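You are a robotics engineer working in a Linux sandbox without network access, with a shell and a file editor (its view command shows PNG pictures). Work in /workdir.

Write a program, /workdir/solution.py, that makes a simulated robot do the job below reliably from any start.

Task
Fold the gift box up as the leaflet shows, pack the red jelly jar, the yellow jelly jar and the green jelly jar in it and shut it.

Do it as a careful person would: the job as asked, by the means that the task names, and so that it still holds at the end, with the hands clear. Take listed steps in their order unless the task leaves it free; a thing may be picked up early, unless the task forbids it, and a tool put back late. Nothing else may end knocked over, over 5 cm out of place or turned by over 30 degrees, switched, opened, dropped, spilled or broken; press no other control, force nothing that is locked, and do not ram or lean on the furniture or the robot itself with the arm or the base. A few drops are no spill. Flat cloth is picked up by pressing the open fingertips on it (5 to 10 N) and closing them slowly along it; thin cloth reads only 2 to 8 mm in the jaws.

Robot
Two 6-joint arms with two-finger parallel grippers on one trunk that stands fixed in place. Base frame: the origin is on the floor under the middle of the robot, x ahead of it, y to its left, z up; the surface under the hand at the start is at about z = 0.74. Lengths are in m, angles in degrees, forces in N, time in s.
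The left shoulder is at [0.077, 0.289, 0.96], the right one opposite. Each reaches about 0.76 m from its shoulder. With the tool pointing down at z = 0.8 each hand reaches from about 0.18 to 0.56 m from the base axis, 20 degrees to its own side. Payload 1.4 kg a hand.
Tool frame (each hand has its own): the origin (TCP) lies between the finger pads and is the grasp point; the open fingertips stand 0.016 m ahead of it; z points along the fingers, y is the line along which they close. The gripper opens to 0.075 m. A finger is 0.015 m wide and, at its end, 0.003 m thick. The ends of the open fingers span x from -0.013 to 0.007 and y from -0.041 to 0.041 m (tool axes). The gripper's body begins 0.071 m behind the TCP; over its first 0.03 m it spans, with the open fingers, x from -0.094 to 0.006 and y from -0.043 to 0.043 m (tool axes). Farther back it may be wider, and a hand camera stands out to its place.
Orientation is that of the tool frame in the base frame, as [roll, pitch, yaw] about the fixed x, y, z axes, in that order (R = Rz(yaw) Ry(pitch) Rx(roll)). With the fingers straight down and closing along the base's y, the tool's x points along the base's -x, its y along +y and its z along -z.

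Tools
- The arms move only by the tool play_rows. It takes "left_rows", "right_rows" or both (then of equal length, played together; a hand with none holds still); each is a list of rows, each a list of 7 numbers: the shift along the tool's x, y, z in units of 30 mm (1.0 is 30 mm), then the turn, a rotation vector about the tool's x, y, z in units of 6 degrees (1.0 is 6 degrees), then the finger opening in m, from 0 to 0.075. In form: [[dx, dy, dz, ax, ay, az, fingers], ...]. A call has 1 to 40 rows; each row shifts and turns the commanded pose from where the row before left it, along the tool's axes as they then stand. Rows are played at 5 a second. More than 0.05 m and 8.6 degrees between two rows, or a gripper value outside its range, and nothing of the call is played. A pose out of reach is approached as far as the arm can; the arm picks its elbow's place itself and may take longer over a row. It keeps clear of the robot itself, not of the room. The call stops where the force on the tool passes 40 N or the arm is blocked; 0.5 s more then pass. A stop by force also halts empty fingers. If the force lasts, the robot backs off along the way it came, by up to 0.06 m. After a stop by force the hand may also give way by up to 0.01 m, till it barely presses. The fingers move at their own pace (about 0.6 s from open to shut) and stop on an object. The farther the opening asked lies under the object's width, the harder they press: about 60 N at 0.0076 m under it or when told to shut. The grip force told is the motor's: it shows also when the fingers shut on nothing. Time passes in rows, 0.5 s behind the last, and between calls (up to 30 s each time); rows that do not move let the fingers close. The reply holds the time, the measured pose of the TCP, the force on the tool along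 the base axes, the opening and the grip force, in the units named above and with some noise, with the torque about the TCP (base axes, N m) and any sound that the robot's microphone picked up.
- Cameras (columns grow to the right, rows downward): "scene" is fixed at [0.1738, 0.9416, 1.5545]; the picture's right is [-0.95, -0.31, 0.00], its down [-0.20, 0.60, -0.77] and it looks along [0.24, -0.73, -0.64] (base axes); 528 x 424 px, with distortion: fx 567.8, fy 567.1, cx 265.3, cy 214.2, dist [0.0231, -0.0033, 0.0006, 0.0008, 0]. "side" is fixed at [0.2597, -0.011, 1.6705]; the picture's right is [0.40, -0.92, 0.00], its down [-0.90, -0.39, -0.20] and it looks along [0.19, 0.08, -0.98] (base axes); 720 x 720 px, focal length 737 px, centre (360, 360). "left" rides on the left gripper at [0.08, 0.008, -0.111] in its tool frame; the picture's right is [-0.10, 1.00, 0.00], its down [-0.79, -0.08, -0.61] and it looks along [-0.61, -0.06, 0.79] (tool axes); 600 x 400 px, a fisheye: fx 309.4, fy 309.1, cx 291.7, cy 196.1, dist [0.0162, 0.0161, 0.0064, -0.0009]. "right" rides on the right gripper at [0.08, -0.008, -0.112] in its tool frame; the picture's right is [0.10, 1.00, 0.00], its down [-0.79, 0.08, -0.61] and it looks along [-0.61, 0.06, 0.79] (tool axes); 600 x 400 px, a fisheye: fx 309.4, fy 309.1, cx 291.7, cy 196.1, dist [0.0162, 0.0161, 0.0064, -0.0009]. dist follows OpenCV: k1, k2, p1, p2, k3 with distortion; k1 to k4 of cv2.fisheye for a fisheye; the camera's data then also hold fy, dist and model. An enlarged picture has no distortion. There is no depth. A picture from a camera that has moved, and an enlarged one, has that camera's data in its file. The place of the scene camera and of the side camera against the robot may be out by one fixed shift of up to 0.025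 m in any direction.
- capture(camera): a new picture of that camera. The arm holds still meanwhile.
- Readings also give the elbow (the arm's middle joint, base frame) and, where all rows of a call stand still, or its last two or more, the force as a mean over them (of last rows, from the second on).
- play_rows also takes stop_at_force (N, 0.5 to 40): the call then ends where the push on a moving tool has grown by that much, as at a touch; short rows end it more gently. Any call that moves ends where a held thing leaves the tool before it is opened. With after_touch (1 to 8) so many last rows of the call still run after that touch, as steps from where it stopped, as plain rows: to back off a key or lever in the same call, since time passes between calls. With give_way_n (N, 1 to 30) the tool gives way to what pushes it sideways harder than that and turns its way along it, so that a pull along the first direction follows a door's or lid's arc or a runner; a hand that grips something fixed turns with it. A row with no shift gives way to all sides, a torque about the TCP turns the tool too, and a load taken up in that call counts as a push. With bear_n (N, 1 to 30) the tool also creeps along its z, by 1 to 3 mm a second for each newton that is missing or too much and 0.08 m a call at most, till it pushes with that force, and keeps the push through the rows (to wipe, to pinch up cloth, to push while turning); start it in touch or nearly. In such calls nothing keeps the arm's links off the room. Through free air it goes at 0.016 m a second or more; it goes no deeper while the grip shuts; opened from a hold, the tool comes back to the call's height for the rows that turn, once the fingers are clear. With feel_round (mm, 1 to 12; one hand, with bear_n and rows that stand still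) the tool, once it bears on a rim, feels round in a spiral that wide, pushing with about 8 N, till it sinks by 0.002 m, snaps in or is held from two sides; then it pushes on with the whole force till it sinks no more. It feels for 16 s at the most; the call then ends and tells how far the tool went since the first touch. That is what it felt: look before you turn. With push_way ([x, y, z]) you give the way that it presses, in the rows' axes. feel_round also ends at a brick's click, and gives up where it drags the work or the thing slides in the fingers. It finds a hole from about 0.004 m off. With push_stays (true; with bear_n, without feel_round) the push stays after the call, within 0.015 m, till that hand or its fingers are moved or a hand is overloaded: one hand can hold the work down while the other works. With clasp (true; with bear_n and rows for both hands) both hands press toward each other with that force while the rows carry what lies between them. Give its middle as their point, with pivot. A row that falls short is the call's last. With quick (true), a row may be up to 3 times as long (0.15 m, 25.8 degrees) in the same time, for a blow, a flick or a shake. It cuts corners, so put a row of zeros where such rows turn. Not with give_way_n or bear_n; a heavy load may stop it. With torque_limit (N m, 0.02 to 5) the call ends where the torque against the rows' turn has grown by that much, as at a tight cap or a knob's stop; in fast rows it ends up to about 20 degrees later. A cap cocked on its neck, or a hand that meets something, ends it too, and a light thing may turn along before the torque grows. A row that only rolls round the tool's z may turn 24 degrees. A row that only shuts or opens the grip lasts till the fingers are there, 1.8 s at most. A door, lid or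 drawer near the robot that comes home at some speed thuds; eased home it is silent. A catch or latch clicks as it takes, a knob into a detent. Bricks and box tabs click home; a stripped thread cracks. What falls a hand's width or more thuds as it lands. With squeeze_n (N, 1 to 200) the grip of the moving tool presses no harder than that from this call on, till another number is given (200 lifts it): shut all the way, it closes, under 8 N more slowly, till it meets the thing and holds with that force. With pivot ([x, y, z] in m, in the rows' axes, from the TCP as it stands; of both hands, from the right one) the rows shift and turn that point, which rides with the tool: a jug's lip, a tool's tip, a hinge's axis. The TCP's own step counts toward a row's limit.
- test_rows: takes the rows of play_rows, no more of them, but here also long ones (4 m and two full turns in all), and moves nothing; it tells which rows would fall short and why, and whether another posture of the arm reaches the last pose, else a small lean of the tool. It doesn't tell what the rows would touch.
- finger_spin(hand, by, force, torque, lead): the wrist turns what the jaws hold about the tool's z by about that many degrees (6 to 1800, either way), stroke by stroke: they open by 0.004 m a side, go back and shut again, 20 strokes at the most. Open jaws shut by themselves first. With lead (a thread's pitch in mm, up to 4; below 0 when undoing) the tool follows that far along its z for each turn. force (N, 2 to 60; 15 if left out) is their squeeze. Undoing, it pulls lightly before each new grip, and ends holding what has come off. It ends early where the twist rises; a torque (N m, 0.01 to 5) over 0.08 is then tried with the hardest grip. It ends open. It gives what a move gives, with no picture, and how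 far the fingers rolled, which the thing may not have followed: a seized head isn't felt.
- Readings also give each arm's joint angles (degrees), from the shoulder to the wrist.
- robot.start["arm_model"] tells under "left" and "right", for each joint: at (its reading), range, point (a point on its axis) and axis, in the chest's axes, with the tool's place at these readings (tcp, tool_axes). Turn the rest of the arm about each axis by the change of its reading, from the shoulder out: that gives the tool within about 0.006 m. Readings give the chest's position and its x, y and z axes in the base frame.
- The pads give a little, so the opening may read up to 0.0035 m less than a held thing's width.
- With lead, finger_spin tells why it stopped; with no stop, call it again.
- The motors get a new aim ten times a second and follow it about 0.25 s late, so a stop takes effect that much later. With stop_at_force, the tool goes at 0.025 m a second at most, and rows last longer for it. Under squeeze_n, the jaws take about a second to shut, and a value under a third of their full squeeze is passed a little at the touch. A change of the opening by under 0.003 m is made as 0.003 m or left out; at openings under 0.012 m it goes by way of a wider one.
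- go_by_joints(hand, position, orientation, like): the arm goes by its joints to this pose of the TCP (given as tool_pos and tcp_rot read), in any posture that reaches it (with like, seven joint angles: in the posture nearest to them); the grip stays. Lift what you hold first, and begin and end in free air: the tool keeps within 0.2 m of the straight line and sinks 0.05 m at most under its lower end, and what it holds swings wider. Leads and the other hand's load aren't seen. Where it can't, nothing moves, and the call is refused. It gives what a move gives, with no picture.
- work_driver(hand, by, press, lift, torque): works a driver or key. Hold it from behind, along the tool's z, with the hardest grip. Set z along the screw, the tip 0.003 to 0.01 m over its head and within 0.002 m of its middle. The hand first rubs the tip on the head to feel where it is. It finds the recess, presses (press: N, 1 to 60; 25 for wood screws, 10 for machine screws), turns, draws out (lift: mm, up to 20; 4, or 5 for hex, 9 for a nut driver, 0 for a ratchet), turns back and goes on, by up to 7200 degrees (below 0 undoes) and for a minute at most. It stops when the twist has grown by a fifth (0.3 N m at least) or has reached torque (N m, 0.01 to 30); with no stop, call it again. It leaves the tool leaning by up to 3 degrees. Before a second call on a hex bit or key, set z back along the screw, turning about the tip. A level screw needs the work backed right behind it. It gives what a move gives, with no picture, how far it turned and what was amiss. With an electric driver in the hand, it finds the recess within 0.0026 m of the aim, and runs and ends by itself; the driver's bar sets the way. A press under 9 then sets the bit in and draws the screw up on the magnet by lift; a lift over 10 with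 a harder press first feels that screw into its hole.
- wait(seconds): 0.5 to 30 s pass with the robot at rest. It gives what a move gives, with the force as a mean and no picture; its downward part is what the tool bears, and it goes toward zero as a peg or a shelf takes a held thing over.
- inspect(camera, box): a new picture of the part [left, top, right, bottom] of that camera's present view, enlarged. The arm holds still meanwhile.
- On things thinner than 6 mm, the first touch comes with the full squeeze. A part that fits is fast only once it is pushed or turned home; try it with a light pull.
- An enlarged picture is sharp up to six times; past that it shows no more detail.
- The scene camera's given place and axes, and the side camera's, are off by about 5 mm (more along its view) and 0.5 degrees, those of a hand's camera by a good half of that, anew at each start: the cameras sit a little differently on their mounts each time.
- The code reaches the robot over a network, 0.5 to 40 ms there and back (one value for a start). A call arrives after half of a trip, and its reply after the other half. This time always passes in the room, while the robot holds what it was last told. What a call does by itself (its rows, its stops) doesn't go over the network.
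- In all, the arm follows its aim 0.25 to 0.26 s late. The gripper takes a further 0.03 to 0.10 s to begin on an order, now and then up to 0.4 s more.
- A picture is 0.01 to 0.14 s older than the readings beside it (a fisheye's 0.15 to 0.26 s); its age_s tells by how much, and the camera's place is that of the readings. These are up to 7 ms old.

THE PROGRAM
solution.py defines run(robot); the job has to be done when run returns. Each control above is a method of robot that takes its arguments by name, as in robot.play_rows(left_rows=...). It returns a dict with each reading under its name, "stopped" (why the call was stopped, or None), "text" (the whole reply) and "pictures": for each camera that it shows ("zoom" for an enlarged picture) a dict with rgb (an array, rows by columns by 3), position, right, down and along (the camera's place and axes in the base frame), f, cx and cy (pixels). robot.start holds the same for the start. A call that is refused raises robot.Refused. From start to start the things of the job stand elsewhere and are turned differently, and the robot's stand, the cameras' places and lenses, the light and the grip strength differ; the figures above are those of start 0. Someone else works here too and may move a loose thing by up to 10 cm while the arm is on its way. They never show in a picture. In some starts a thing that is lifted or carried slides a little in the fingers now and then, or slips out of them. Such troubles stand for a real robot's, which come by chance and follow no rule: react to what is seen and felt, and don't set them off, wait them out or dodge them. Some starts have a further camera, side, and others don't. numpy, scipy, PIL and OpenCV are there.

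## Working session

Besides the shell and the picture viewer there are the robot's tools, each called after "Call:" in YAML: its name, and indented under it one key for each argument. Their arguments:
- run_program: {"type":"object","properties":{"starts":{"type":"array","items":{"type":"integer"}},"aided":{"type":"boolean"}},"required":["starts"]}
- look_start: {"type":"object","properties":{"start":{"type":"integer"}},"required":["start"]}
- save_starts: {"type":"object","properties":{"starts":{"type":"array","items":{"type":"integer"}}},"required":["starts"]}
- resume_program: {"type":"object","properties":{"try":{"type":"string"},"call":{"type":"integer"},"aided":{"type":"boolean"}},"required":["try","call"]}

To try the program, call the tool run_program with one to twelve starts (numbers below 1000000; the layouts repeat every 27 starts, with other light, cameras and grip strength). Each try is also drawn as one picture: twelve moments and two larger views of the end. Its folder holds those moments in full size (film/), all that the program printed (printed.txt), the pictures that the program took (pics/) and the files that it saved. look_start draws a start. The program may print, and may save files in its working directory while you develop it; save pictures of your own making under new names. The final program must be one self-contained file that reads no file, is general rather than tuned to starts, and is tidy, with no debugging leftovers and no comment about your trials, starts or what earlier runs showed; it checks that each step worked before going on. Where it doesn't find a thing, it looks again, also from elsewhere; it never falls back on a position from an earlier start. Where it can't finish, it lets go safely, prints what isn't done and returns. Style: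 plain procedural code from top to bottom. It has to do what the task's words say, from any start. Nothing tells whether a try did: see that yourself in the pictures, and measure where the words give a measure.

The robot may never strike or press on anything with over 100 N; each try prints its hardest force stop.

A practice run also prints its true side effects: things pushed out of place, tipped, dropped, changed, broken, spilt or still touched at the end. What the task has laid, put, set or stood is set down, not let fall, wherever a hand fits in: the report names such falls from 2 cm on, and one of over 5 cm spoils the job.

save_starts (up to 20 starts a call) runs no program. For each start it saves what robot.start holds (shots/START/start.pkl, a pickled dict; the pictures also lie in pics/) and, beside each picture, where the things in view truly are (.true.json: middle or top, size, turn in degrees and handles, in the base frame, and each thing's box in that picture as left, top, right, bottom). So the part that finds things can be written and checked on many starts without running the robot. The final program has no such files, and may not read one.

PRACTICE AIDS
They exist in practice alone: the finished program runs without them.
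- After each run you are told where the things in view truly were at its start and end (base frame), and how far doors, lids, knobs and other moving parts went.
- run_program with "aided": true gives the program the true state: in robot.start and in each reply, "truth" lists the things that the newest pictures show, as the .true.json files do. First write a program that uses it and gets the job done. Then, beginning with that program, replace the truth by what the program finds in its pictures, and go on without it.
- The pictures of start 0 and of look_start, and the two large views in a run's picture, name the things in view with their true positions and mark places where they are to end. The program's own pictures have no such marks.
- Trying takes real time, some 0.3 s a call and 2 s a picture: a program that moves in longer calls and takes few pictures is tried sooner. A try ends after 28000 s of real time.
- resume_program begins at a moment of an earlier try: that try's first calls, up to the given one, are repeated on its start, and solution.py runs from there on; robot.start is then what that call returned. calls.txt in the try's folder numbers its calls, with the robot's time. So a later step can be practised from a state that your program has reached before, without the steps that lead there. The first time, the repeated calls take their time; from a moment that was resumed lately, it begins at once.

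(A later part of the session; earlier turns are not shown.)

```bash
cd /workdir; cat src/a_head.py src/b_arm.py src/c_blank.py src/d_cam.py
```

```text
"""Fold the gift box, pack the three jelly jars and shut it."""
from types import SimpleNamespace

import cv2
import numpy as np
from scipy.optimize import least_squares
from scipy.spatial.transform import Rotation

HANDS = ("left", "right")
SIDE = {"left": 1, "right": -1}
OTHER = {"left": "right", "right": "left"}
END = {"left": -1, "right": 1}
MARK = {"left": "-", "right": "+"}
COLOURS = ("red", "yellow", "green")
TABLE = 0.74
UP = np.array([0, 0, 1.0])
DOWN = np.diag([-1, 1, -1.0])
TCP = np.zeros(3)
TIP = np.array([0, 0, 0.015])
WIDE = 0.075

S = SimpleNamespace()


class Trouble(Exception):
    """A step cannot be done."""


def turn(axis, degrees):
    """Rotation matrix about an axis."""
    x, y, z = np.asarray(axis, float) / np.linalg.norm(axis)
    K = np.array([[0, -z, y], [z, 0, -x], [-y, x, 0]])
    a = np.radians(degrees)
    return np.eye(3) + np.sin(a) * K + (1 - np.cos(a)) * K @ K


def rotvec(R):
    return Rotation.from_matrix(R).as_rotvec()


def rotmat(v):
    return Rotation.from_rotvec(v).as_matrix()


def lean(toward, tilt, spin=0):
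    """Tool axes: pointing down with its back at the bearing spin, the tip then swung toward a bearing."""
    a = np.radians(toward)
    return turn([np.sin(a), -np.cos(a), 0], tilt) @ turn(UP, spin) @ DOWN


def bearing(way):
    return np.degrees(np.arctan2(way[1], way[0]))


def wrap(degrees):
    return (degrees + 180) % 360 - 180


# ---------------------------------------------------------------- the arms
LIVE = [0, 1, 3, 4, 5, 6]
MOTOR_GIVE = 1 / np.array([360, 380, 330, 16, 15, 14.0])
GEAR_GIVE = 1 / np.array([1400, 1400, 1400, 130, 130, 130.0])
FRICTION_LAG = np.radians([0.17, 0.19, 0.34, 0.55, 0.4, 0.5])


def make_arm(start, hand):
    m = start["arm_model"][hand]
    C, origin = np.array(start["chest axes"]).T, np.array(start["chest position"])
    axis = np.array(m["axis"])[LIVE] @ C.T
    axis /= np.linalg.norm(axis, axis=1)[:, None]
    U, _, V = np.linalg.svd(C @ np.array(m["tool_axes"]).T)
    K = np.array([np.cross(np.eye(3), a) for a in axis])
    return SimpleNamespace(
        at=np.radians(m["at"])[LIVE], range=np.radians(m["range"])[LIVE] + [0.03, -0.03], axis=axis, K=K, KK=K @ K,
        point=np.array(m["point"])[LIVE] @ C.T + origin, tcp=C @ m["tcp"] + origin, R=U @ V,
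        offset=np.zeros(6), shift=np.zeros(3), mount=np.zeros(6), sag=np.zeros(6), slide=np.zeros(6))


def forward(arm, q):
    """Tool place, tool axes, joint points and joint axes at the joint angles q."""
    d = (q - arm.at)[:, None, None]
    steps = np.eye(3) + np.sin(d) * arm.K + (1 - np.cos(d)) * arm.KK
    R, t = np.eye(3), np.zeros(3)
    points, axes = np.empty((6, 3)), np.empty((6, 3))
    for i, Q in enumerate(steps):
        points[i], axes[i] = R @ arm.point[i] + t, R @ arm.axis[i]
        R = R @ Q
        t = points[i] - R @ arm.point[i]
    return R @ arm.tcp + t, R @ arm.R, points, axes


def jacobian(p, points, axes):
    return np.vstack([np.cross(axes, p - points).T, axes.T])


def inverse(arm, p, R, q, offset=0):
    """Joint angles for a tool pose, from the guess q, and how far they miss it."""
    for _ in range(40):
        p1, R1, points, axes = forward(arm, q + offset)
        error = np.r_[p - p1, 0.2 * rotvec(R @ R1.T)]
        if np.linalg.norm(error) < 2e-5:
            break
        J = jacobian(p1, points, axes)
        J[3:] *= 0.2
        step = np.linalg.solve(J.T @ J + 1e-5 * np.eye(6), J.T @ error)
        q = np.clip(q + step * min(1, 0.4 / np.abs(step).max()), *arm.range.T)
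    return q, np.linalg.norm(error)


def read_pose(hand):
    r = S.reading
    return np.array(r[hand + "_tool_pos"]), Rotation.from_euler("xyz", r[hand + "_tcp_rot"], degrees=True).as_matrix()


def read_joints(hand):
    return inverse(S.arm[hand], *read_pose(hand), np.radians(S.reading[hand + "_joint angles"])[LIVE])[0]


def where(hand, point=TIP):
    """Calibrated place of a point of the tool, and the tool's axes."""
    arm, q = S.arm[hand], read_joints(hand)
    yielded = (q - arm.goal[:6]) / MOTOR_GIVE * GEAR_GIVE
    p, R = forward(arm, q + yielded + arm.offset)[:2]
    return p + arm.shift + R @ point, R


def force(hand):
    return np.array(S.reading[hand + "_ft_force"])


def opening(hand):
    return S.reading[hand + "_opening"]


def aim(hand, place, R, gap=0.0, push=(0, 0, 0), point=TIP):
    """Waypoint (six joints and the gap) at which a point of the tool lies at place and pushes with push."""
    arm = S.arm[hand]
    p = place - R @ point - arm.shift
    q, miss = inverse(arm, p, R, arm.goal[:6], arm.offset)
    if miss > 0.001:
        q, miss = inverse(arm, p, R, arm.at, arm.offset)
    if miss > 0.001:
        raise Trouble("the %s hand cannot reach %s" % (hand, np.round(place, 3)))
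    _, _, points, axes = forward(arm, q + arm.offset)
    torque = np.cross(axes, place - arm.shift - points) @ push
    return np.r_[np.clip(q + torque * (MOTOR_GIVE + GEAR_GIVE), *arm.range.T), gap]


def reaches(hand, place, R, point=TIP):
    """Whether a pose is reached with some room left in every joint."""
    arm = S.arm[hand]
    q, miss = inverse(arm, place - R @ point - arm.shift, R, arm.at, arm.offset)
    room = np.minimum(q - arm.range[:, 0], arm.range[:, 1] - q)
    return miss < 0.001 and room.min() > 0.06 and room[2] > 0.2


def via(hand, place, R, gap=0.0, push=(0, 0, 0), point=TIP):
    """Like aim, but where the pose is out of reach the tool turns as much as it must."""
    arm = S.arm[hand]
    try:
        return aim(hand, place, R, gap, push, point)
    except Trouble:
        def misfit(q):
            p, Q = forward(arm, q + arm.offset)[:2]
            return np.r_[p + arm.shift + Q @ point - place, 0.02 * rotvec(Q @ R.T)]

        low, high = (arm.range + [0.05, -0.05]).T
        low[2] += 0.2
        return np.r_[least_squares(misfit, np.clip(arm.goal[:6], low, high), bounds=(low, high)).x, gap]


def goal_pose(hand, point=TIP):
    """Where the last waypoint puts a point of the tool if nothing pushes on it."""
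    arm = S.arm[hand]
    p, R = forward(arm, arm.goal[:6] + arm.offset)[:2]
    return p + arm.shift + R @ point, R


def take_reading_as_goal(hand):
    arm = S.arm[hand]
    arm.sent = read_pose(hand)
    arm.goal = np.r_[read_joints(hand), arm.goal[6]]


def play(paths, step=0.03, hold=0, **options):
    """Move one or both hands through lists of waypoints, step metres a row at most."""
    count = max(len(p) for p in paths.values())
    paths = {h: [S.arm[h].goal, *p, *[p[-1]] * (count - len(p))] for h, p in paths.items()}
    fine = {h: [] for h in paths}
    for i in range(count):
        rows = 1
        for h, p in paths.items():
            poses = [forward(S.arm[h], q)[:2] for q in np.linspace(p[i][:6], p[i + 1][:6], 4)]
            for (p0, R0), (p1, R1) in zip(poses, poses[1:]):
                swing = np.degrees(np.linalg.norm(rotvec(R0.T @ R1)))
                rows = max(rows, 3 * np.linalg.norm(p1 - p0) / step, 3 * swing / min(7.2, 700 * step))
        for h, p in paths.items():
            fine[h] += list(np.linspace(p[i], p[i + 1], int(np.ceil(rows)) + 1)[1:])
    fine = {h: p + [p[-1]] * hold for h, p in fine.items()}
    for first in range(0, max(len(p) for p in fine.values()), 40):
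        rows = {h + "_rows": [next_row(S.arm[h], w) for w in p[first:first + 40]] for h, p in fine.items()}
        S.reading = S.robot.play_rows(**rows, **options)
        S.clicks += "click" in S.reading["text"]
        if S.reading["stopped"] or "out of reach" in S.reading["text"]:
            missed = max(np.linalg.norm(S.arm[h].sent[0] - read_pose(h)[0]) for h in paths)
            for h in paths:
                take_reading_as_goal(h)
            if S.reading["stopped"] or missed > 0.02:
                raise Trouble("a move was cut short (%s)" % (S.reading["stopped"] or "out of reach"))


def next_row(arm, waypoint):
    """The row that leads to a waypoint, allowing for the sag and the friction of the joints."""
    arm.slide = np.clip(arm.slide + (waypoint - arm.goal)[:6] / np.radians(0.5), -1, 1)
    p, R = forward(arm, waypoint[:6] - arm.sag + arm.slide * FRICTION_LAG)[:2]
    p0, R0 = arm.sent
    arm.goal, arm.sent = waypoint, (p, R)
    row = np.r_[R0.T @ (p - p0) / 0.03, np.degrees(rotvec(R0.T @ R)) / 6, np.clip(waypoint[6], 0, WIDE)]
    return row.tolist()


def learn_sag(hand, share=0.7):
    """With the hand at rest in free air: note how far its joints stand off their goal."""
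    arm = S.arm[hand]
    arm.sag = np.clip(arm.sag + share * (read_joints(hand) - arm.goal[:6]), -0.03, 0.03)


def blend(A, B, share):
    return A @ rotmat(rotvec(A.T @ B) * np.clip(share, 0, 1))


def line(hand, place, R=None, gap=None, push=(0, 0, 0), point=TIP, start=None):
    """Waypoints along a straight line from the present goal, or from the pose start."""
    p0, R0 = start or goal_pose(hand, point)
    R = R0 if R is None else R
    gap = S.arm[hand].goal[6] if gap is None else gap
    swing = rotvec(R0.T @ R)
    count = int(max(np.linalg.norm(place - p0) / 0.04, np.linalg.norm(swing) / 0.24)) + 1
    return [aim(hand, p0 + (place - p0) * t, R0 @ rotmat(swing * t), gap, push, point)
            for t in np.arange(1, count + 1) / count]


def move(hand, place, R=None, gap=None, push=(0, 0, 0), point=TIP, **options):
    play({hand: line(hand, place, R, gap, push, point)}, **options)


def withdraw(hand, distance, aside=0.0):
    """Draw the tool back along its own line."""
    (place, R), gap = goal_pose(hand), S.arm[hand].goal[6]
    play({hand: [via(hand, place - distance / 2 * R[:, 2], R, gap),
                 via(hand, place - distance * R[:, 2] + aside, R, gap)]})


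def grip(hand, gap, hold=3, **options):
    play({hand: [np.r_[S.arm[hand].goal[:6], gap]]}, hold=hold, **options)


def finger(R, gap, facing):
    """Tool point at the tip of the finger whose pad faces the given way."""
    return TIP - [0, np.sign(R[:, 1] @ facing) * gap / 2, 0]


def corner(R, way):
    """Tool point of the closed fingertips that leads when they go the given way."""
    return TIP + np.clip(4 * (way @ R), -1, 1) * [0.006, 0.0027, 0]


def hover(targets, gap=0.0, height=0.06):
    """Bring hands to just over their targets (place, axes, tool point), by way of a point higher up."""
    play({h: [via(h, p + height * UP, R, gap, point=point)] for h, (p, R, point) in targets.items()}, step=0.04)
    play({h: [via(h, p + (height / 2) * UP, R, gap, point=point), aim(h, p + 0.005 * UP, R, gap, point=point)]
          for h, (p, R, point) in targets.items()}, step=0.025)
    for h in targets:
        learn_sag(h)


def land(hand, place, R, point=TIP):
    """Lower a point of the tool until it is felt to touch; gives where it does."""
    gap, free = S.arm[hand].goal[6], force(hand)[2]
    for depth in (0.002, 0.0045, 0.007, 0.01):
        play({hand: [aim(hand, place - depth * UP, R, gap, point=point)]}, step=0.005)
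        touched = where(hand, point)[0]
        short = touched[2] - place[2] + depth
        if short > (0.0012 if force(hand)[2] - free > 2.5 else 0.0035):
            return touched
    raise Trouble("the %s hand finds nothing to press on" % hand)


def park_pose(hand):
    return np.array([0.27, 0.40 * SIDE[hand], 0.99]), DOWN


def reset_command(hand):
    """Go to the parking place by the joints, so that the commanded pose is known exactly."""
    arm = S.arm[hand]
    p, R = park_pose(hand)
    q = inverse(arm, p, R, arm.at)[0]
    S.reading = S.robot.go_by_joints(hand=hand, position=p.tolist(), orientation=[180, 0, 180],
                                     like=np.insert(np.degrees(q), 2, 0).tolist())
    arm.goal, arm.sent = np.r_[q, arm.goal[6]], (p, R)


def park(*hands):
    play({h: [via(h, *park_pose(h), point=TCP)] for h in hands}, step=0.04)


def wake(robot):
    S.robot, S.reading, S.clicks, S.jars, S.carried = robot, robot.start, 0, {}, None
    S.arm = {h: make_arm(robot.start, h) for h in HANDS}
    for h in HANDS:
        S.arm[h].goal = np.r_[np.zeros(6), opening(h)]
        take_reading_as_goal(h)
    park(*HANDS)
    for h in HANDS:
        reset_command(h)


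# ---------------------------------------------------------------- the blank
# In mm, from the middle of the base: x along the long walls, y toward the lid, z up from the table.
CARD = 1.6
EAR = [(88.5, 53), (131.4, 53), (135.4, 56.6), (135.4, 91), (110.5, 105.5), (88.5, 107)]
WING = [(82.6, 110.8), (91, 111.8), (99.3, 115.2), (107.6, 120.8), (115.7, 128.4), (124, 139.7),
        (132.4, 152), (132.4, 185.3), (82.6, 203)]
TUCK = [(79.3, 208.7), (79.3, 239), (77.3, 248.5), (73, 254), (66.7, 258.3), (58, 260.2)]


def make_panels():
    """For each panel: its parent, a point and the axis of its crease, and its outline."""
    panels = {
        "base": (None, None, None, [(-90.8, -51), (90.8, -51), (90.8, 51), (-90.8, 51)]),
        "front": ("base", (0, -51), (-1, 0), [(-88.8, -108.3), (88.8, -108.3), (88.8, -51), (-88.8, -51)]),
        "back": ("base", (0, 51), (1, 0), [(-88.8, 51), (88.8, 51), (88.8, 109.1), (-88.8, 109.1)]),
        "lid": ("back", (0, 109.1), (1, 0), [(-83, 109.1), (83, 109.1), (83, 208.7), (-83, 208.7)]),
        "tuck": ("lid", (0, 208.7), (1, 0), TUCK + [(-x, y) for x, y in TUCK[::-1]]),
    }
    for s, end in ((1, "+"), (-1, "-")):
        for name, parent, crease, outline in (
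                ("front ear", "front", 88.5, [(x, -y) for x, y in EAR]),
                ("back ear", "back", 88.5, EAR),
                ("wing", "lid", 82.6, WING),
                ("outer", "base", 90.8, [(90.8, -51.8), (148.8, -51.8), (148.8, 51.8), (90.8, 51.8)]),
                ("top", "outer" + end, 148.8, [(148.8, -48.6), (153.7, -48.4), (153.7, 48.4), (148.8, 48.6)]),
                ("inner", "top" + end, 153.7, [(153.7, -48.4), (210.3, -45.5), (210.3, 45.5), (153.7, 48.4)])):
            panels[name + end] = (parent, (s * crease, 0), (0, -s), [(s * x, y) for x, y in outline])
    return panels


PANELS = make_panels()


def panel_frames(angles):
    """For each panel (R, t): where a point (x, y, height over the card's middle) of the flat blank goes."""
    frames = {"base": (np.eye(3), np.array([0, 0, CARD / 2]))}
    for name, (parent, point, axis, _) in PANELS.items():
        if parent:
            R, t = frames[parent]
            p = np.array([*point, 0.0])
            turned = R @ turn([*axis, 0], angles.get(name, 0))
            frames[name] = turned, t + (R - turned) @ p
    return frames


def box_axes():
    return turn(UP, S.yaw)


def on_box(x, y, z=0.0):
    """A point of the box (mm) in the robot's frame (m)."""
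    return np.array([*S.centre, TABLE]) + box_axes() @ [x, y, z] / 1000


def in_box(place):
    return box_axes().T @ (place - [*S.centre, TABLE]) * 1000


def on_panel(name, point, angles=None):
    """A point of a panel in the robot's frame, and the panel's axes, with some crease angles replaced."""
    R, t = panel_frames({**S.angle, **(angles or {})})[name]
    return on_box(*(R @ point + t)), box_axes() @ R


# ---------------------------------------------------------------- cameras
LENS = np.array([0.08, 0, -0.111])
SIGHT = np.array([-0.37, 0, 0.93])


def project(cam, P):
    """Pixels of the points P (..., 3), and their depth."""
    d = np.asarray(P) - cam["position"]
    x, y, z = d @ cam["right"], d @ cam["down"], d @ cam["along"]
    if cam.get("model") == "fisheye":
        r = np.hypot(x, y) + 1e-12
        t = np.arctan2(r, z)
        k = cam["dist"]
        s = t * (1 + t**2 * (k[0] + t**2 * (k[1] + t**2 * (k[2] + t**2 * k[3])))) / r
        x, y = x * s, y * s
    else:
        x, y = x / np.maximum(z, 1e-3), y / np.maximum(z, 1e-3)
        if cam.get("model") == "radial":
            k = cam["dist"]
            r2 = np.minimum(x * x + y * y, 1.5)
            s = 1 + r2 * (k[0] + r2 * (k[1] + r2 * k[4]))
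            x, y = (x * s + 2 * k[2] * x * y + k[3] * (r2 + 2 * x * x),
                    y * s + 2 * k[3] * x * y + k[2] * (r2 + 2 * y * y))
    return np.stack([cam["cx"] + cam["f"] * x, cam["cy"] + cam.get("fy", cam["f"]) * y], -1), z


def camera_axes(cam):
    return np.stack([cam["right"], cam["down"], cam["along"]], 1)


def placed(cam, position, axes):
    return {**cam, "position": position, "right": axes[:, 0], "down": axes[:, 1], "along": axes[:, 2]}


def nudged(cam, x):
    """The camera shifted by x[:3] and turned by x[3:]."""
    return placed(cam, cam["position"] + x[:3], rotmat(x[3:6]) @ camera_axes(cam))


def wrist_camera(arm, q, seat, offset, shift, mount):
    """Place and axes of a wrist camera for the joint readings q and a calibration."""
    p, R = forward(arm, q + offset)[:2]
    return p + shift + R @ (seat[0] + mount[:3]), R @ rotmat(mount[3:]) @ seat[1]


def develop(cam):
    """Add to a picture its brightness and its two colour ratios, as logarithms, the table being about neutral."""
    logs = np.log(cv2.GaussianBlur(cam["rgb"].astype(np.float32), (0, 0), 0.8) + 4)
    light = logs.mean(2)
    ratios = cv2.GaussianBlur(logs[..., :2] - logs[..., 1:], (0, 0), 0.7)
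    ratios -= np.median(ratios[light > np.median(light)], axis=0)
    return {**cam, "light": light, "warm": ratios[..., 0], "pale": ratios[..., 1],
            "card": np.minimum(ratios[..., 0] + 0.5 * ratios[..., 1], 0.5)}


def read(image, pixels):
    """The image's values at pixels (..., 2)."""
    flat = np.reshape(pixels, (-1, 2)).astype(np.float32)
    rows = np.pad(flat, ((0, -len(flat) % 512 + 512), (0, 0))).reshape(-1, 512, 2)
    values = cv2.remap(image, rows, None, cv2.INTER_LINEAR, borderMode=cv2.BORDER_REPLICATE)
    return values.ravel()[:len(flat)].reshape(np.shape(pixels)[:-1])


def in_picture(view, pixels, depth):
    rows, columns = view["light"].shape
    return (depth > 0.03) & (np.abs(pixels - [columns / 2, rows / 2]) < [columns / 2 - 5, rows / 2 - 5]).all(-1)


def wrist_view(hand):
    """A picture of a wrist camera, placed by the calibration."""
    arm = S.arm[hand]
    cam = S.robot.capture(camera=hand)["pictures"][hand]
    p, R = read_pose(hand)
    seat = R.T @ (cam["position"] - p), R.T @ camera_axes(cam)
    q = read_joints(hand)
    cam = placed(cam, *wrist_camera(arm, q, seat, arm.offset, arm.shift, arm.mount))
    return develop({**cam, "q": q, "seat": seat})


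def scene_view():
    return develop(nudged(S.robot.capture(camera="scene")["pictures"]["scene"], S.scene_error))


def viewpoint(hand, target, toward, tilt, distance, gap=0.0):
    """Waypoint from which the wrist camera sees a place over the fingers, looking toward a bearing."""
    R = lean(toward, tilt, toward)
    return via(hand, target - distance * R @ SIGHT, R, gap, point=LENS)
```

```bash
cd /workdir; cat src/e_edges.py src/f_track.py src/g_cal.py
```

```text
# ---------------------------------------------------------------- fitting a model's edges to pictures
def across(view, points, tangents):
    """Pixels of points on edges, the picture's directions across these edges, and which of them are in the picture."""
    pixels, depth = project(view, points)
    along = project(view, points + 0.001 * tangents)[0] - pixels
    along /= np.linalg.norm(along, axis=-1, keepdims=True) + 1e-9
    return pixels, along[..., ::-1] * [-1, 1], in_picture(view, pixels, depth)


def profile(image, pixels, normals, offsets):
    """The image's values at offsets across each edge, smoothed along it."""
    spots = pixels[:, None] + normals[:, None] * offsets[:, None]
    along = normals[:, None, ::-1] * [2, -2]
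    return (read(image, spots - along) + read(image, spots) + read(image, spots + along)) / 3


def evidence(view, channel, pixels, normals, sides, reach):
    """How much the picture looks like the edges (0 to 1), at offsets up to reach across them.

    An edge with a side has the thing's colour on that side alone; any other has it on both."""
    offsets = np.arange(-reach - 2, reach + 2.5)
    colour = profile(view[channel], pixels, normals, offsets)
    light = profile(view["light"], pixels, normals, offsets)
    step, shade = colour[:, 3:-1] - colour[:, 1:-3], np.abs(light[:, 3:-1] - light[:, 1:-3])
    rim = np.clip(sides[:, None] * step / 0.08, 0, None) * (1 + np.minimum(shade, 0.3))
    fold = (shade / 0.1 + np.abs(step) / 0.12) * np.clip(np.minimum(colour[:, 4:], colour[:, :-4]) / 0.06, 0, 1)
    strength = np.where(sides[:, None] == 0, fold, rim)
    padded = np.pad(strength, ((0, 0), (2, 2)), "edge")
    peak = strength / (np.max([padded[:, k:k + 2 * reach + 1] for k in range(5)], 0) + 1e-6)
    return offsets[2:-2], peak**4 * strength**3 / (strength**3 + 0.25)


def snap(edges_at, spread, channel="card", reach=10, play_px=1.5):
    """The numbers x, expected within spread of zero, that lay a model's edges on those of the pictures.

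    edges_at(x) lists for each view (view, a function from x to the visible edge points, their tangents, their sides).
    Each picture may also shift by about play_px. Gives x, its precision and the share of the edges that was found."""
    count, sets = len(spread), edges_at(np.zeros(len(spread)))
    spread = np.r_[spread, [play_px] * 2 * len(sets)]
    x = np.zeros(len(spread))
    for reach, blurs in ((reach, (reach / 2, reach / 3, reach / 5)), (4, (2, 1.3, 0.9))):
        slopes, weights = [], []
        for k, (view, points_at, tangents, sides) in enumerate(sets):
            pixels, normals, seen = across(view, points_at(x[:count]), tangents)
            slope = np.zeros((len(pixels), len(x)))
            for i, dx in enumerate(np.diag(spread[:count] / 100)):
                slope[:, i] = ((project(view, points_at(x[:count] + dx))[0] - pixels) * normals).sum(1) / dx[i]
            own = slice(count + 2 * k, count + 2 * k + 2)
            slope[:, own] = normals
            offsets, weight = evidence(view, channel, (pixels + x[own])[seen], normals[seen], sides[seen], reach)
            slopes.append(slope[seen])
            weights.append(weight)
        slope, weight, dx = np.vstack(slopes), np.vstack(weights), np.zeros(len(x))
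        for blur in np.repeat(blurs, 4):
            near = weight * np.exp(-0.5 * ((offsets - (slope @ dx)[:, None]) / blur) ** 2)
            trust = near.sum(1) / (near.sum(1) + 0.25) / (4 * blur**2)
            precision = slope.T @ (slope * trust[:, None]) + np.diag(spread**-2)
            dx = np.linalg.solve(precision, slope.T @ (trust * (near @ offsets) / (near.sum(1) + 1e-9)) - x / spread**2)
        x += dx
        if reach > 4:
            sets = edges_at(x[:count])
    return x[:count], precision[:count, :count], near.max(1).sum() / max(len(near), 20)


def contrast(view, channel, points, tangents, sides, shifts, width):
    """For each shift of an outline: how much more colour lies just inside it than just outside."""
    normals = across(view, points + shifts.mean(0), tangents)[1] * sides[:, None]
    pixels, depth = project(view, points + shifts[:, None])
    image = cv2.blur(view[channel], (width, width))
    step = read(image, pixels + width * normals) - read(image, pixels - width * normals)
    return (np.clip(step, -0.15, 0.15) * in_picture(view, pixels, depth)).sum(1)


def grid(half_x, half_y, step):
    """Level shifts that fill a rectangle."""
    x, y = np.meshgrid(*(np.arange(-int(half / step), int(half / step) + 1) * step for half in (half_x, half_y)))
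    return np.stack([x.ravel(), y.ravel(), np.zeros(x.size)], 1)

# ---------------------------------------------------------------- seeing the box
def make_edges(step=5.0):
    """Points along all edges and creases (panel, x, y, direction), and the lines that bound each panel."""
    points, fences = [], []
    for index, (_, crease, axis, outline) in enumerate(PANELS.values()):
        corners, fence = np.array(outline), []
        for a, b in zip(corners, np.roll(corners, -1, 0)):
            length = np.linalg.norm(b - a)
            along = (b - a) / length
            out = along[::-1] * [1, -1]
            out *= np.sign(out @ (a - corners.mean(0)))
            fence.append([*out, out @ a + 0.7])
            if crease is None or abs(((a + b) / 2 - crease) @ np.abs(axis[::-1])) > 1:
                count = max(1, round(length / step))
                points += [[index, *(a + (b - a) * (i + 0.5) / count), *along] for i in range(count)]
        fences.append(np.array(fence))
    return np.array(points), fences


EDGES, FENCES = make_edges()


def box_frames(centre, yaw, angles):
    """The axes and origins (m, robot's frame) of all panels."""
    axes, origins = map(np.array, zip(*panel_frames(angles).values()))
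    return turn(UP, yaw) @ axes, origins @ turn(UP, yaw).T / 1000 + [*centre, TABLE]


def edge_points(frames, edges):
    axes, origins = (f[edges[:, 0].astype(int)] for f in frames)
    return origins + (axes[:, :, 0] * edges[:, 1:2] + axes[:, :, 1] * edges[:, 2:3]) / 1000


def first_hit(frames, eye, points):
    """For the rays from the eye through the points: the first panel met (-1: none) and at what share of the way."""
    panel, share = np.full(len(points), -1), np.full(len(points), np.inf)
    for index, (axes, origin, fence) in enumerate(zip(*frames, FENCES)):
        start, rays = (eye - origin) @ axes * 1000, (points - eye) @ axes * 1000
        way = -start[2] / (rays[:, 2] + 1e-9)
        hit = (fence[:, :2] @ (start[:2] + way[:, None] * rays[:, :2]).T < fence[:, 2:]).all(0) & (way > 0) & (way < share)
        panel[hit], share[hit] = index, way[hit]
    return panel, share


def visible_edges(view, frames, edges=EDGES):
    """The edge points that a view shows, their tangents, and on which side the card is (0: on both)."""
    eye, points, normals = view["position"], edge_points(frames, edges), frames[0][:, :, 2]
    axes = frames[0][edges[:, 0].astype(int)]
    tangents = axes[:, :, 0] * edges[:, 3:4] + axes[:, :, 1] * edges[:, 4:5]
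    panel, share = first_hit(frames, eye, points)
    aside = np.cross(points - eye, tangents)
    size = np.linalg.norm(aside, axis=1)
    keep = (share > 1) | (np.abs(((points - frames[1][panel]) * normals[panel]).sum(1)) < 0.0013)
    keep &= size > 0.3 * np.linalg.norm(points - eye, axis=1)
    edges, points, tangents, aside = edges[keep], points[keep], tangents[keep], aside[keep] / size[keep, None]
    (a, b), shares = np.reshape(first_hit(frames, eye, np.vstack([points + 0.0025 * aside, points - 0.0025 * aside])), (2, 2, -1))
    a, b = a.astype(int), b.astype(int)
    sides = (a >= 0) * 1.0 - (b >= 0)
    apart = np.abs(((frames[1][a] - frames[1][b]) * normals[a]).sum(1)) > 0.008
    keep = (sides != 0) | (a >= 0) & (apart | (np.abs((normals[a] * normals[b]).sum(1)) < 0.87))
    return edges[keep], tangents[keep], sides[keep]


def search_pose(views, half_x, half_y, swing):
    """Put the box where its outline stands out best, within a rectangle and a turn of where it is thought to be."""
    step = max(0.004, max(half_x, half_y) / 16)
    shifts, best = grid(half_x, half_y, step), (-np.inf,)
    for yaw in S.yaw + np.linspace(-swing, swing, 1 + 2 * round(swing / (500 * step))):
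        frames, score = box_frames(S.centre, yaw, S.angle), 0
        for view in views:
            edges, tangents, sides = visible_edges(view, frames, EDGES[::3])
            rim = sides != 0
            width = max(2, round(step * view["f"] / np.linalg.norm(view["position"] - on_box(0, 0))))
            score += contrast(view, "card", edge_points(frames, edges[rim]), tangents[rim], sides[rim], shifts, width)
        best = max(best, (score.max(), yaw, score.argmax()))
    S.centre, S.yaw = S.centre + shifts[best[2], :2], wrap(best[1])
    if step > 0.006:
        search_pose(views, 1.5 * step, 1.5 * step, 750 * step)


def fit_box(views, folds=()):
    """Refine the box's place and the named crease angles; gives the share of its edges that the views show."""
    def frames_at(x):
        return box_frames(S.centre + x[:2], S.yaw + x[2], {**S.angle, **{n: S.angle[n] + a for n, a in zip(folds, x[3:])}})

    def edges_at(x):
        found = [(view, *visible_edges(view, frames_at(x))) for view in views]
        return [(view, lambda x, e=edges: edge_points(frames_at(x), e), *rest) for view, edges, *rest in found]

    x, _, share = snap(edges_at, np.r_[0.006, 0.006, 3, [4] * len(folds)])
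    S.centre, S.yaw = S.centre + x[:2], wrap(S.yaw + x[2])
    S.angle.update({n: S.angle[n] + a for n, a in zip(folds, x[3:])})
    return share


def agreement(views, angles):
    """How well the views bear out the box with these crease angles."""
    frames, total = box_frames(S.centre, S.yaw, angles), 0
    for view in views:
        edges, tangents, sides = visible_edges(view, frames)
        pixels, normals, seen = across(view, edge_points(frames, edges), tangents)
        offsets, weight = evidence(view, "card", pixels[seen], normals[seen], sides[seen], 4)
        total += ((weight * np.exp(-(offsets / 4) ** 2)).max(1) - 0.35).sum()
    return total


def track(views, shift, swing, folds):
    """Find the box in the views. folds gives for each crease that may have changed (expected, lowest, highest)."""
    S.angle.update({name: expected for name, (expected, _, _) in folds.items()})
    search_pose(views, shift, shift, swing)
    fit_box(views)
    for name in (n for n in PANELS if n in folds):
        trials = np.arange(folds[name][1], folds[name][2] + 1, 3.0)
        S.angle[name] = max(trials, key=lambda a: agreement(views, {**S.angle, name: a}))
    return fit_box(views, list(folds))


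def nearby(*names):
    return {n: (S.angle[n], S.angle[n] - 12, S.angle[n] + 12) for n in names}


def watch(toward=60):
    """Take both hands out to where their cameras see the box from either side."""
    target = np.array([*np.clip(on_box(0, 25)[:2], [0.38, -0.05], [0.48, 0.15]), TABLE + 0.04])
    play({h: [viewpoint(h, target, -SIDE[h] * toward, 25, 0.4)] for h in HANDS}, step=0.04, hold=2)
    return [wrist_view(h) for h in HANDS]


def look(shift=0.015, swing=6, folds={}):
    track(watch(), shift, swing, folds)

# ---------------------------------------------------------------- calibrating the arms on the flat blank
CALIBRATION_SPREAD = np.r_[0.02, 0.01, 0.01, 0.05, 0.05, 0.05, [0.04] * 3, [0.004] * 3, [0.005] * 3]


def fit_camera(view):
    """The shift and turn of a camera that lay the flat blank on its picture, their precision, and the share found."""
    eye, frames = view["position"], box_frames(S.centre, S.yaw, {})
    edges, tangents, sides = visible_edges(view, frames)
    points = edge_points(frames, edges)

    def points_at(x):
        return eye + (points - eye - x[:3]) @ rotmat(x[3:])

    return snap(lambda x: [(view, points_at, tangents, sides)], np.repeat([0.01, 0.05], 3), reach=20, play_px=0.01)


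def align_camera(view, shift, swing):
    """Place a camera by the flat blank; gives the view so placed, that pose's precision and the share found."""
    centre, yaw = S.centre, S.yaw
    search_pose([view], shift, shift, swing)
    back = turn(UP, yaw - S.yaw)
    view = placed(view, [*centre, 0] + back @ (view["position"] - [*S.centre, 0]), back @ camera_axes(view))
    S.centre, S.yaw = centre, yaw
    x, precision, share = fit_camera(view)
    return nudged(view, x), precision, share


def survey_poses(hand, count):
    """Varied reachable poses from which the wrist camera sees the flat blank, in an order of short ways."""
    arm, side, poses = S.arm[hand], SIDE[hand], []
    rng = np.random.default_rng(1)
    for _ in range(3000):
        toward = rng.uniform(-180, 180) if len(poses) % 2 else -side * rng.uniform(0, 100)
        R = lean(toward, rng.uniform(0, 50), -side * rng.uniform(-40, 110))
        sight = R @ [-0.45, 0, 0.89]
        p = on_box(rng.uniform(-100, 100), rng.uniform(-60, 100)) - sight * rng.uniform(0.22, 0.34) - R @ LENS
        ends = np.array([p, p + R @ LENS, p - 0.22 * R[:, 2], p + R @ [-0.097, 0, -0.07]])
        if ends[:, 2].min() < 0.85 or sight[2] > -0.6 or ends[:, 0].min() < 0.22 or ends[:, 0].max() > 0.6 \
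                or side * p[1] < -0.15 or not reaches(hand, p, R, TCP):
            continue
        poses.append(inverse(arm, p, R, arm.at)[0])
        if len(poses) == count:
            break
    ordered = [arm.goal[:6]]
    while poses:
        ordered.append(poses.pop(int(np.argmin([np.abs(q - ordered[-1]).max() for q in poses]))))
    return ordered[1:]


def fit_arm(arm, sightings):
    """Set the joint offsets, base shift and camera mount that explain the camera poses seen; gives the misfit."""
    def misfit(x):
        out = [x / CALIBRATION_SPREAD]
        for view, weight in sightings:
            p, R = wrist_camera(arm, view["q"], view["seat"], x[:6], x[6:9], x[9:])
            out.append(weight @ np.r_[p - view["position"], rotvec(R @ camera_axes(view).T)])
        return np.concatenate(out)

    fit = least_squares(misfit, np.r_[arm.offset, arm.shift, arm.mount], x_scale=CALIBRATION_SPREAD,
                        loss="soft_l1", f_scale=2.0, ftol=1e-4)
    arm.offset, arm.shift, arm.mount = fit.x[:6], fit.x[6:9], fit.x[9:]
    return np.sqrt(np.mean(fit.fun[15:] ** 2))


def calibrate(hand):
    """Look at the blank from many poses and learn where this arm truly is; False if the pictures don't agree."""
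    arm, sightings, misfit = S.arm[hand], [], np.inf
    for q in survey_poses(hand, 14):
        play({hand: [np.r_[q, 0.0]]}, step=0.04, hold=2)
        learn_sag(hand, 0.3)
        view, precision, share = align_camera(wrist_view(hand), *((0.06, 8) if len(sightings) < 3 else (0.02, 3)))
        if share > 0.3:
            cover = np.linalg.inv(precision) + np.diag(np.repeat([0.0007, 0.0025], 3) ** 2)
            sightings.append((view, np.linalg.cholesky(np.linalg.inv(cover)).T))
            misfit = fit_arm(arm, sightings)
    park(hand)
    return len(sightings) >= 8 and misfit < 1.6


def find_blank():
    """Find the flat blank in the scene camera's picture; gives the share of its outline that is seen."""
    view = scene_view()
    S.centre, S.yaw = np.array([0.43, 0.08]), 0
    search_pose([view], 0.22, 0.3, 180)
    return fit_box([view])


def get_bearings():
    """Find the blank and calibrate both arms and the scene camera on it."""
    S.angle, S.scene_error = dict.fromkeys(PANELS, 0.0), np.zeros(6)
    for _ in range(3):
        if find_blank() < 0.25:
            play({h: [via(h, np.array([0.2, 0.5 * SIDE[h], 1.05]), DOWN)] for h in HANDS}, step=0.04)
            continue
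        if all(calibrate(hand) for hand in HANDS):
            break
    else:
        raise Trouble("the flat box was not found")
    drift = np.mean([S.arm[h].shift for h in HANDS], 0) * [1, 1, 0]
    S.centre = S.centre - drift[:2]
    for hand in HANDS:
        S.arm[hand].shift = S.arm[hand].shift - drift
    view = scene_view()
    seen = align_camera(view, 0.06, 4)[0]
    S.scene_error = np.r_[seen["position"] - view["position"], rotvec(camera_axes(seen) @ camera_axes(view).T)]
```

```bash
cd /workdir; cat src/h_seejar.py src/k_slide.py src/l_walls.py
```

```text
# ---------------------------------------------------------------- seeing the jars
JAR = 0.021
CIRCLE = np.stack([np.cos(np.arange(36) * np.pi / 18), np.sin(np.arange(36) * np.pi / 18), np.zeros(36)], 1)


def tinted(view, colour):
    """The view with a channel that shows one jar's colour."""
    warm, pale = view["warm"], view["pale"]
    tint = {"red": 0.25 * (warm - np.maximum(pale, 0)), "green": -0.35 * warm,
            "yellow": 0.22 * (pale - 1.5 * np.maximum(warm - 0.25, 0) - 2 * np.maximum(-warm, 0))}[colour]
    return {**view, "jar": np.clip(tint, 0, 0.2)}


def jar_outline(view, middle, axes):
    """Points of a jar's outline in a view, their tangents and their inner sides; the jar's axis is the last of axes."""
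    eye, out, up = view["position"] - middle, CIRCLE @ axes.T, axes[:, 2]
    facing = out @ eye > JAR
    points, tangents = [], []
    for end in (1, -1):
        rim = facing != (end * up @ eye > JAR)
        points += list(JAR * (out[rim] + end * up))
        tangents += list(np.cross(up, out[rim]))
    for i in np.flatnonzero(facing != np.roll(facing, 1)):
        points += [JAR * (out[i] + h * up) for h in np.linspace(-0.85, 0.85, 7)]
        tangents += [up] * 7
    points, tangents = middle + np.array(points), np.array(tangents)
    pixels, normals, _ = across(view, points, tangents)
    return points, tangents, np.sign(((project(view, middle)[0] - pixels) * normals).sum(1))


def fit_jar(views, middle, axes):
    """Refine the place of a jar's middle; gives it and the share of the outline that is seen."""
    def edges_at(x):
        found = [(view, *jar_outline(view, middle + [*x, 0], axes)) for view in views]
        return [(view, lambda y, p=points: p + [*(y - x), 0], *rest) for view, points, *rest in found]

    x, _, share = snap(edges_at, np.array([0.01, 0.01]), "jar", reach=14, play_px=1.0)
    return middle + [*x, 0], share


def spot_jar(views, colour, around, half):
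    """Where the middle of a jar stands within half of a place, or None."""
    views = [tinted(view, colour) for view in views]
    places, score = np.array([*around[:2], TABLE + JAR + 0.001]) + grid(half, half, 0.005), 0
    probes = np.vstack([0.013 * CIRCLE[::9] + 0.015 * UP, 0.008 * CIRCLE[::12] - 0.008 * UP, 0.05 * CIRCLE[::6]])
    for view in views:
        pixels, depth = project(view, places[:, None] + probes)
        tint = read(cv2.blur(view["jar"], (3, 3)), pixels) * in_picture(view, pixels, depth)
        score = score + np.maximum(tint[:, :7].mean(1) - tint[:, 7:].mean(1), 0)
    if score.max() < 0.07:
        return None
    middle, share = fit_jar(views, places[score.argmax()], np.eye(3))
    return middle if share > 0.2 else None


def look_at(hand, place, distance=0.25):
    """A view of a place on the table from one hand's camera."""
    toward = bearing(place - S.arm[hand].point[0])
    play({hand: [viewpoint(hand, place, toward, 20, distance, WIDE)]}, step=0.04, hold=2)
    return wrist_view(hand)


def find_jar(colour, guess=None):
    """Look for a jar where it is thought to be, then in the scene camera, then all over the table."""
    middle = np.array([0.5, -0.05, TABLE])
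    sweep = [np.array([x, y, TABLE]) for x, y in ((0.4, -0.2), (0.6, -0.2), (0.62, 0.05), (0.6, 0.25), (0.4, 0.35))]
    for place in ([] if guess is None else [guess]) + [None] + sweep:
        if place is None:
            place = spot_jar([scene_view()], colour, middle, 0.45)
        for _ in range(3):
            if place is None:
                break
            hand = "right" if place[1] < 0.15 else "left"
            aimed, place = place, spot_jar([look_at(hand, place, 0.33)], colour, place, 0.2)
            if hand == "left":
                park(hand)
            if place is not None and np.linalg.norm((place - aimed)[:2]) < 0.04:
                S.jars[colour] = place
                return
    raise Trouble("the %s jar was not found" % colour)

# ---------------------------------------------------------------- sliding the flat blank over the table
HUB = (0, 45)
TURNING_PLACE = np.array([0.42, 0.085])


def drag_axes(hand, track):
    """Tool axes with which a hand reaches the whole track, its fingertips trailing if they can."""
    back = track[0] - track[-1]
    outward = track.mean(0) - S.arm[hand].point[0]
    for way, tilt in ((back, 8), (outward, 0), (outward, 8), (outward, 15), (outward, 25)):
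        R = lean(bearing(way), tilt)
        if all(reaches(hand, p, R) for p in (track[0], track[0] + 0.02 * UP, track[-1], track[-1] - back * 0.1)):
            return R


def drag(tracks):
    """Press closed fingertips on the card and lead them along their tracks."""
    axes = {h: drag_axes(h, t) for h, t in tracks.items()}
    if any(R is None for R in axes.values()):
        raise Trouble("the blank lies out of reach")
    points = {h: corner(axes[h], -UP) for h in tracks}
    hover({h: (t[0], axes[h], points[h]) for h, t in tracks.items()})
    press, ways, ends, pulls = -10 * UP, {}, {}, {}
    for h, t in tracks.items():
        t = t + land(h, t[0], axes[h], points[h]) - t[0]
        heading = np.gradient(t, axis=0)
        heading /= np.linalg.norm(heading, axis=1)[:, None] + 0.0003
        ways[h] = [aim(h, p, axes[h], 0, press + 5.5 * d, points[h]) for p, d in zip(t, heading)]
        ends[h], pulls[h] = t[-1], press + 5.5 * heading[-1]
    play(ways, step=0.012)
    extra = {h: np.zeros(3) for h in tracks}
    for _ in range(3):
        lag = {h: (ends[h] - where(h, points[h])[0]) * [1, 1, 0] for h in tracks}
        if max(np.linalg.norm(v) for v in lag.values()) < 0.002:
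            break
        extra = {h: np.clip(extra[h] + lag[h], -0.015, 0.015) for h in tracks}
        play({h: [via(h, ends[h] + extra[h], axes[h], 0, pulls[h], points[h])] for h in tracks}, step=0.008)
    ends = {h: where(h, points[h])[0] for h in tracks}
    play({h: [via(h, p, axes[h], 0, press, points[h]), via(h, p + 0.006 * UP, axes[h], point=points[h])]
          for h, p in ends.items()}, step=0.012)
    play({h: [via(h, p + 0.07 * UP, axes[h])] for h, p in ends.items()})


def off_place():
    return np.r_[TURNING_PLACE - on_box(*HUB)[:2], 0]


def shift_blank():
    """One hand draws the blank toward the turning place."""
    start = on_box(0, 0, CARD)
    shift = off_place()
    end = start + shift
    end[0] = max(end[0], min(start[0], TURNING_PLACE[0] - 0.03))
    hand = "left" if start[1] + end[1] > 0 else "right"
    drag({hand: np.linspace(start, end, 8)})
    S.centre = S.centre + (end - start)[:2]
    look(shift=0.05, swing=25)


def turn_blank():
    """Both hands turn the blank, lid to the left, and centre it on the turning place."""
    here, shift = on_box(*HUB, CARD), off_place()
    swing = np.clip(wrap(-S.yaw) * 1.2, -60, 60)
    steps = np.linspace(0, 1, 4 + int(abs(swing) / 8))
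    drag({h: np.array([here + shift * t + turn(UP, swing * (t - 0.5)) @ [0, 0.095 * SIDE[h], 0] for t in steps])
          for h in HANDS})
    S.yaw += swing / 1.2
    S.centre = TURNING_PLACE - (box_axes() @ [*HUB, 0])[:2] / 1000
    look(shift=0.04, swing=25)


def blank_near():
    return np.linalg.norm(off_place()) < 0.06


def blank_placed():
    return np.linalg.norm(off_place()) < 0.013 and abs(wrap(S.yaw)) < 5

# ---------------------------------------------------------------- the front and back walls
FOLDING_PLACE = np.array([0.42, 0.035])


def crimp(hand, panel, x, crease, edge):
    """Start a flap that lies flat: one fingertip presses behind its crease, the other takes its edge and rolls it up."""
    outward, width, gap = box_axes()[:, 1] * np.sign(crease), abs(edge - crease) / 1000, WIDE
    axis = np.cross(outward, UP)
    flat = lean(0, 0, wrap(2 * bearing(axis)) / 2)
    inner = finger(flat, gap + 0.002, outward)
    R = turn(axis, -np.degrees(CARD / 1000 / gap)) @ flat
    place = on_box(x, crease, CARD) - 0.008 * outward
    hover({hand: (place, R, inner)}, gap)
    place = land(hand, place, R, inner)
    load = inner * [1, 0.5, 1]
    play({hand: [aim(hand, place + R @ (load - inner), R, gap, -23 * UP, load)]}, step=0.004)
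    grip(hand, width - 0.004, hold=6, squeeze_n=12)
    inner = finger(flat, opening(hand) + 0.002, outward)
    place = where(hand, inner)[0]
    play({hand: [aim(hand, place, turn(axis, a) @ flat, width - 0.004, -23 * UP, inner)
                 for a in np.linspace(0, 32, 7)]}, hold=5)
    R = turn(axis, 32) @ flat
    grip(hand, WIDE, hold=2)
    play({hand: [via(hand, place + height * UP, R, WIDE, point=inner) for height in (0, 0.07)]}, step=0.02)
    look(shift=0.015, folds={panel: (15, 0, 40)})


def hold_down(hand, x, y, R):
    """Press the base on the table with the closed fingertips."""
    point, place = corner(R, -UP), on_box(x, y, CARD)
    hover({hand: (place, R, point)})
    place = land(hand, place, R, point)
    play({hand: [aim(hand, place, R, 0, -16 * UP, point)]}, step=0.008)
    return place, R, point


def lift_off(hand, held, height):
    place, R, point = held
    play({hand: [aim(hand, place + h * UP, R, point=point) for h in (0, height)]}, step=0.012)


def pushing(hand, R, panel, x, y, angles, newtons=0.0, along=0.0):
    """Waypoint at which the closed fingertips push on the outer face of a panel, and along it toward its crease."""
    place, Q = on_panel(panel, [x, y, -CARD / 2], angles)
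    toward_crease = Q @ np.cross([*PANELS[panel][2], 0], UP)
    return aim(hand, place, R, 0, newtons * Q[:, 2] + along * toward_crease, corner(R, Q[:, 2]))


def sweep(hand, R, wall, x, stations, newtons, along=0.0, **options):
    """Push a wall through stations (angle, distance from its crease); newtons is the push 50 mm from the crease."""
    way = np.sign(PANELS[wall][1][1])
    play({hand: [pushing(hand, R, wall, x, way * (51 + r), {wall: a}, newtons * 50 / r, along)
                 for a, r in stations]}, **options)


def get_under(hand, R, x, y):
    """Slide the fingertips over the table under a raised edge."""
    point, place = corner(R, -UP), on_box(x, y + np.sign(y) * 10)
    hover({hand: (place, R, point)})
    place = land(hand, place, R, point) + 0.002 * UP
    inward = -np.sign(y) * box_axes()[:, 1]
    play({hand: [aim(hand, place + d * inward, R, point=point) for d in (0, 0.022)]}, step=0.008)


def overbend(hand, R, wall, x):
    """Press a wall far over and keep it there a while, so that it stands upright once it has sprung back."""
    sweep(hand, R, wall, x, [(132, 48), (140, 46)], 2.5, 3, step=0.008)
    sweep(hand, R, wall, x, [(158, 45)], 11, 7, step=0.008, hold=30)
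    sweep(hand, R, wall, x, [(140, 39), (130, 36), (120, 33)], 2, 3, step=0.01)
    sweep(hand, R, wall, x, [(105, 30), (90, 28), (70, 28)], 0.5, 1, step=0.012)
    withdraw(hand, 0.1)


def raise_back():
    held = hold_down("right", 44, -35, box_axes() @ lean(77, 43, -6))
    R, x = box_axes() @ lean(-90, 52), 5
    get_under("left", R, x, 260)
    sweep("left", R, "back", x, [(a, 194) for a in (6, *range(15, 130, 10))], 2.5, step=0.025)
    sweep("left", R, "back", x, [(115, 194), (105, 194), (95, 192), (90, 170), (87, 130), (85, 90), (83, 55)], 1)
    sweep("left", R, "back", x, [(a, 53) for a in range(85, 125, 10)], 2.5, step=0.012)
    sweep("left", R, "back", x, [(125, 50)], 2.5, 2.5, step=0.01)
    lift_off("right", held, 0.004)
    withdraw("right", 0.13, -0.1 * box_axes()[:, 1])
    overbend("left", R, "back", x)
    look(shift=0.04, swing=10, folds={"back": (86, 0, 110), "lid": (0, -20, 20), "tuck": (15, 0, 35),
                                      "back ear+": (-8, -25, 10), "back ear-": (-8, -25, 10)})


def raise_front():
    round_lid = [via("left", on_box(-145, 130, 230), DOWN), via("left", on_box(-145, -25, 220), lean(0, 10)),
                 via("left", on_box(-70, -5, 110), lean(20, 15, -3))]
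    play({"left": round_lid})
    held = hold_down("left", 0, 12, box_axes() @ lean(50, 11, -3))
    R, x = box_axes() @ lean(88, 52, 5), -45
    get_under("right", R, x, -107)
    sweep("right", R, "front", x, [(a, 50) for a in range(25, 125, 10)], 2.5, step=0.012)
    sweep("right", R, "front", x, [(125, 50)], 2.5, 2.5, step=0.012)
    lift_off("left", held, 0.02)
    play({"left": round_lid[::-1]})
    overbend("right", R, "front", x)
    look(shift=0.03, swing=10, folds={"front": (86, 0, 110), "back": (S.angle["back"], 65, 100),
                                      "front ear+": (-6, -25, 10), "front ear-": (-6, -25, 10)})


def stance(hand, toward, tilt, spin):
    """Tool axes relative to the box, given for the left hand and mirrored for the right."""
    if hand == "right":
        toward, spin = 180 - toward, 180 - spin
    return box_axes() @ lean(toward, tilt, spin)


def hold_front(hand):
    """Grip the front wall near the hand's own end; gives the grip's place and axes on the box."""
    R = stance(hand, 0, 38, 0)
    place = on_panel("front", [END[hand] * 58, -89, 0], {"front": 90})[0]
    hover({hand: (place + 0.03 * UP, R, TIP)}, 0.04, 0.05)
    move(hand, place, step=0.015)
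    grip(hand, 0, hold=5, squeeze_n=50)
    if not 0.0005 < opening(hand) < 0.004:
        raise Trouble("the %s hand missed the front wall" % hand)
    return in_box(place), box_axes().T @ R


def release_front(hand):
    grip(hand, 0.035)
    move(hand, goal_pose(hand)[0] + 0.05 * UP)
    withdraw(hand, 0.08)


def box_placed():
    return np.linalg.norm(S.centre - FOLDING_PLACE) < 0.012 and abs(wrap(S.yaw + 90)) < 4


def place_box():
    """Take the box by its front wall and turn it on the folding place, lid away from the robot."""
    spot, axes = hold_front("left")
    start, yaw, swing = S.centre, S.yaw, wrap(-90 - S.yaw)
    way = []
    for t in np.linspace(0, 1, 2 + int(abs(swing) / 12)):
        bow = [0, 0.035 * np.sin(np.pi * t) * abs(swing) / 90]
        S.centre, S.yaw = start + (FOLDING_PLACE - start) * t + bow, yaw + swing * t
        way.append(aim("left", on_box(*spot) + 0.003 * UP, box_axes() @ axes))
    play({"left": way + [aim("left", on_box(*spot), box_axes() @ axes, push=-2 * UP)]}, step=0.02)
    release_front("left")
    look(shift=0.02, swing=10, folds=nearby("front", "back"))
```

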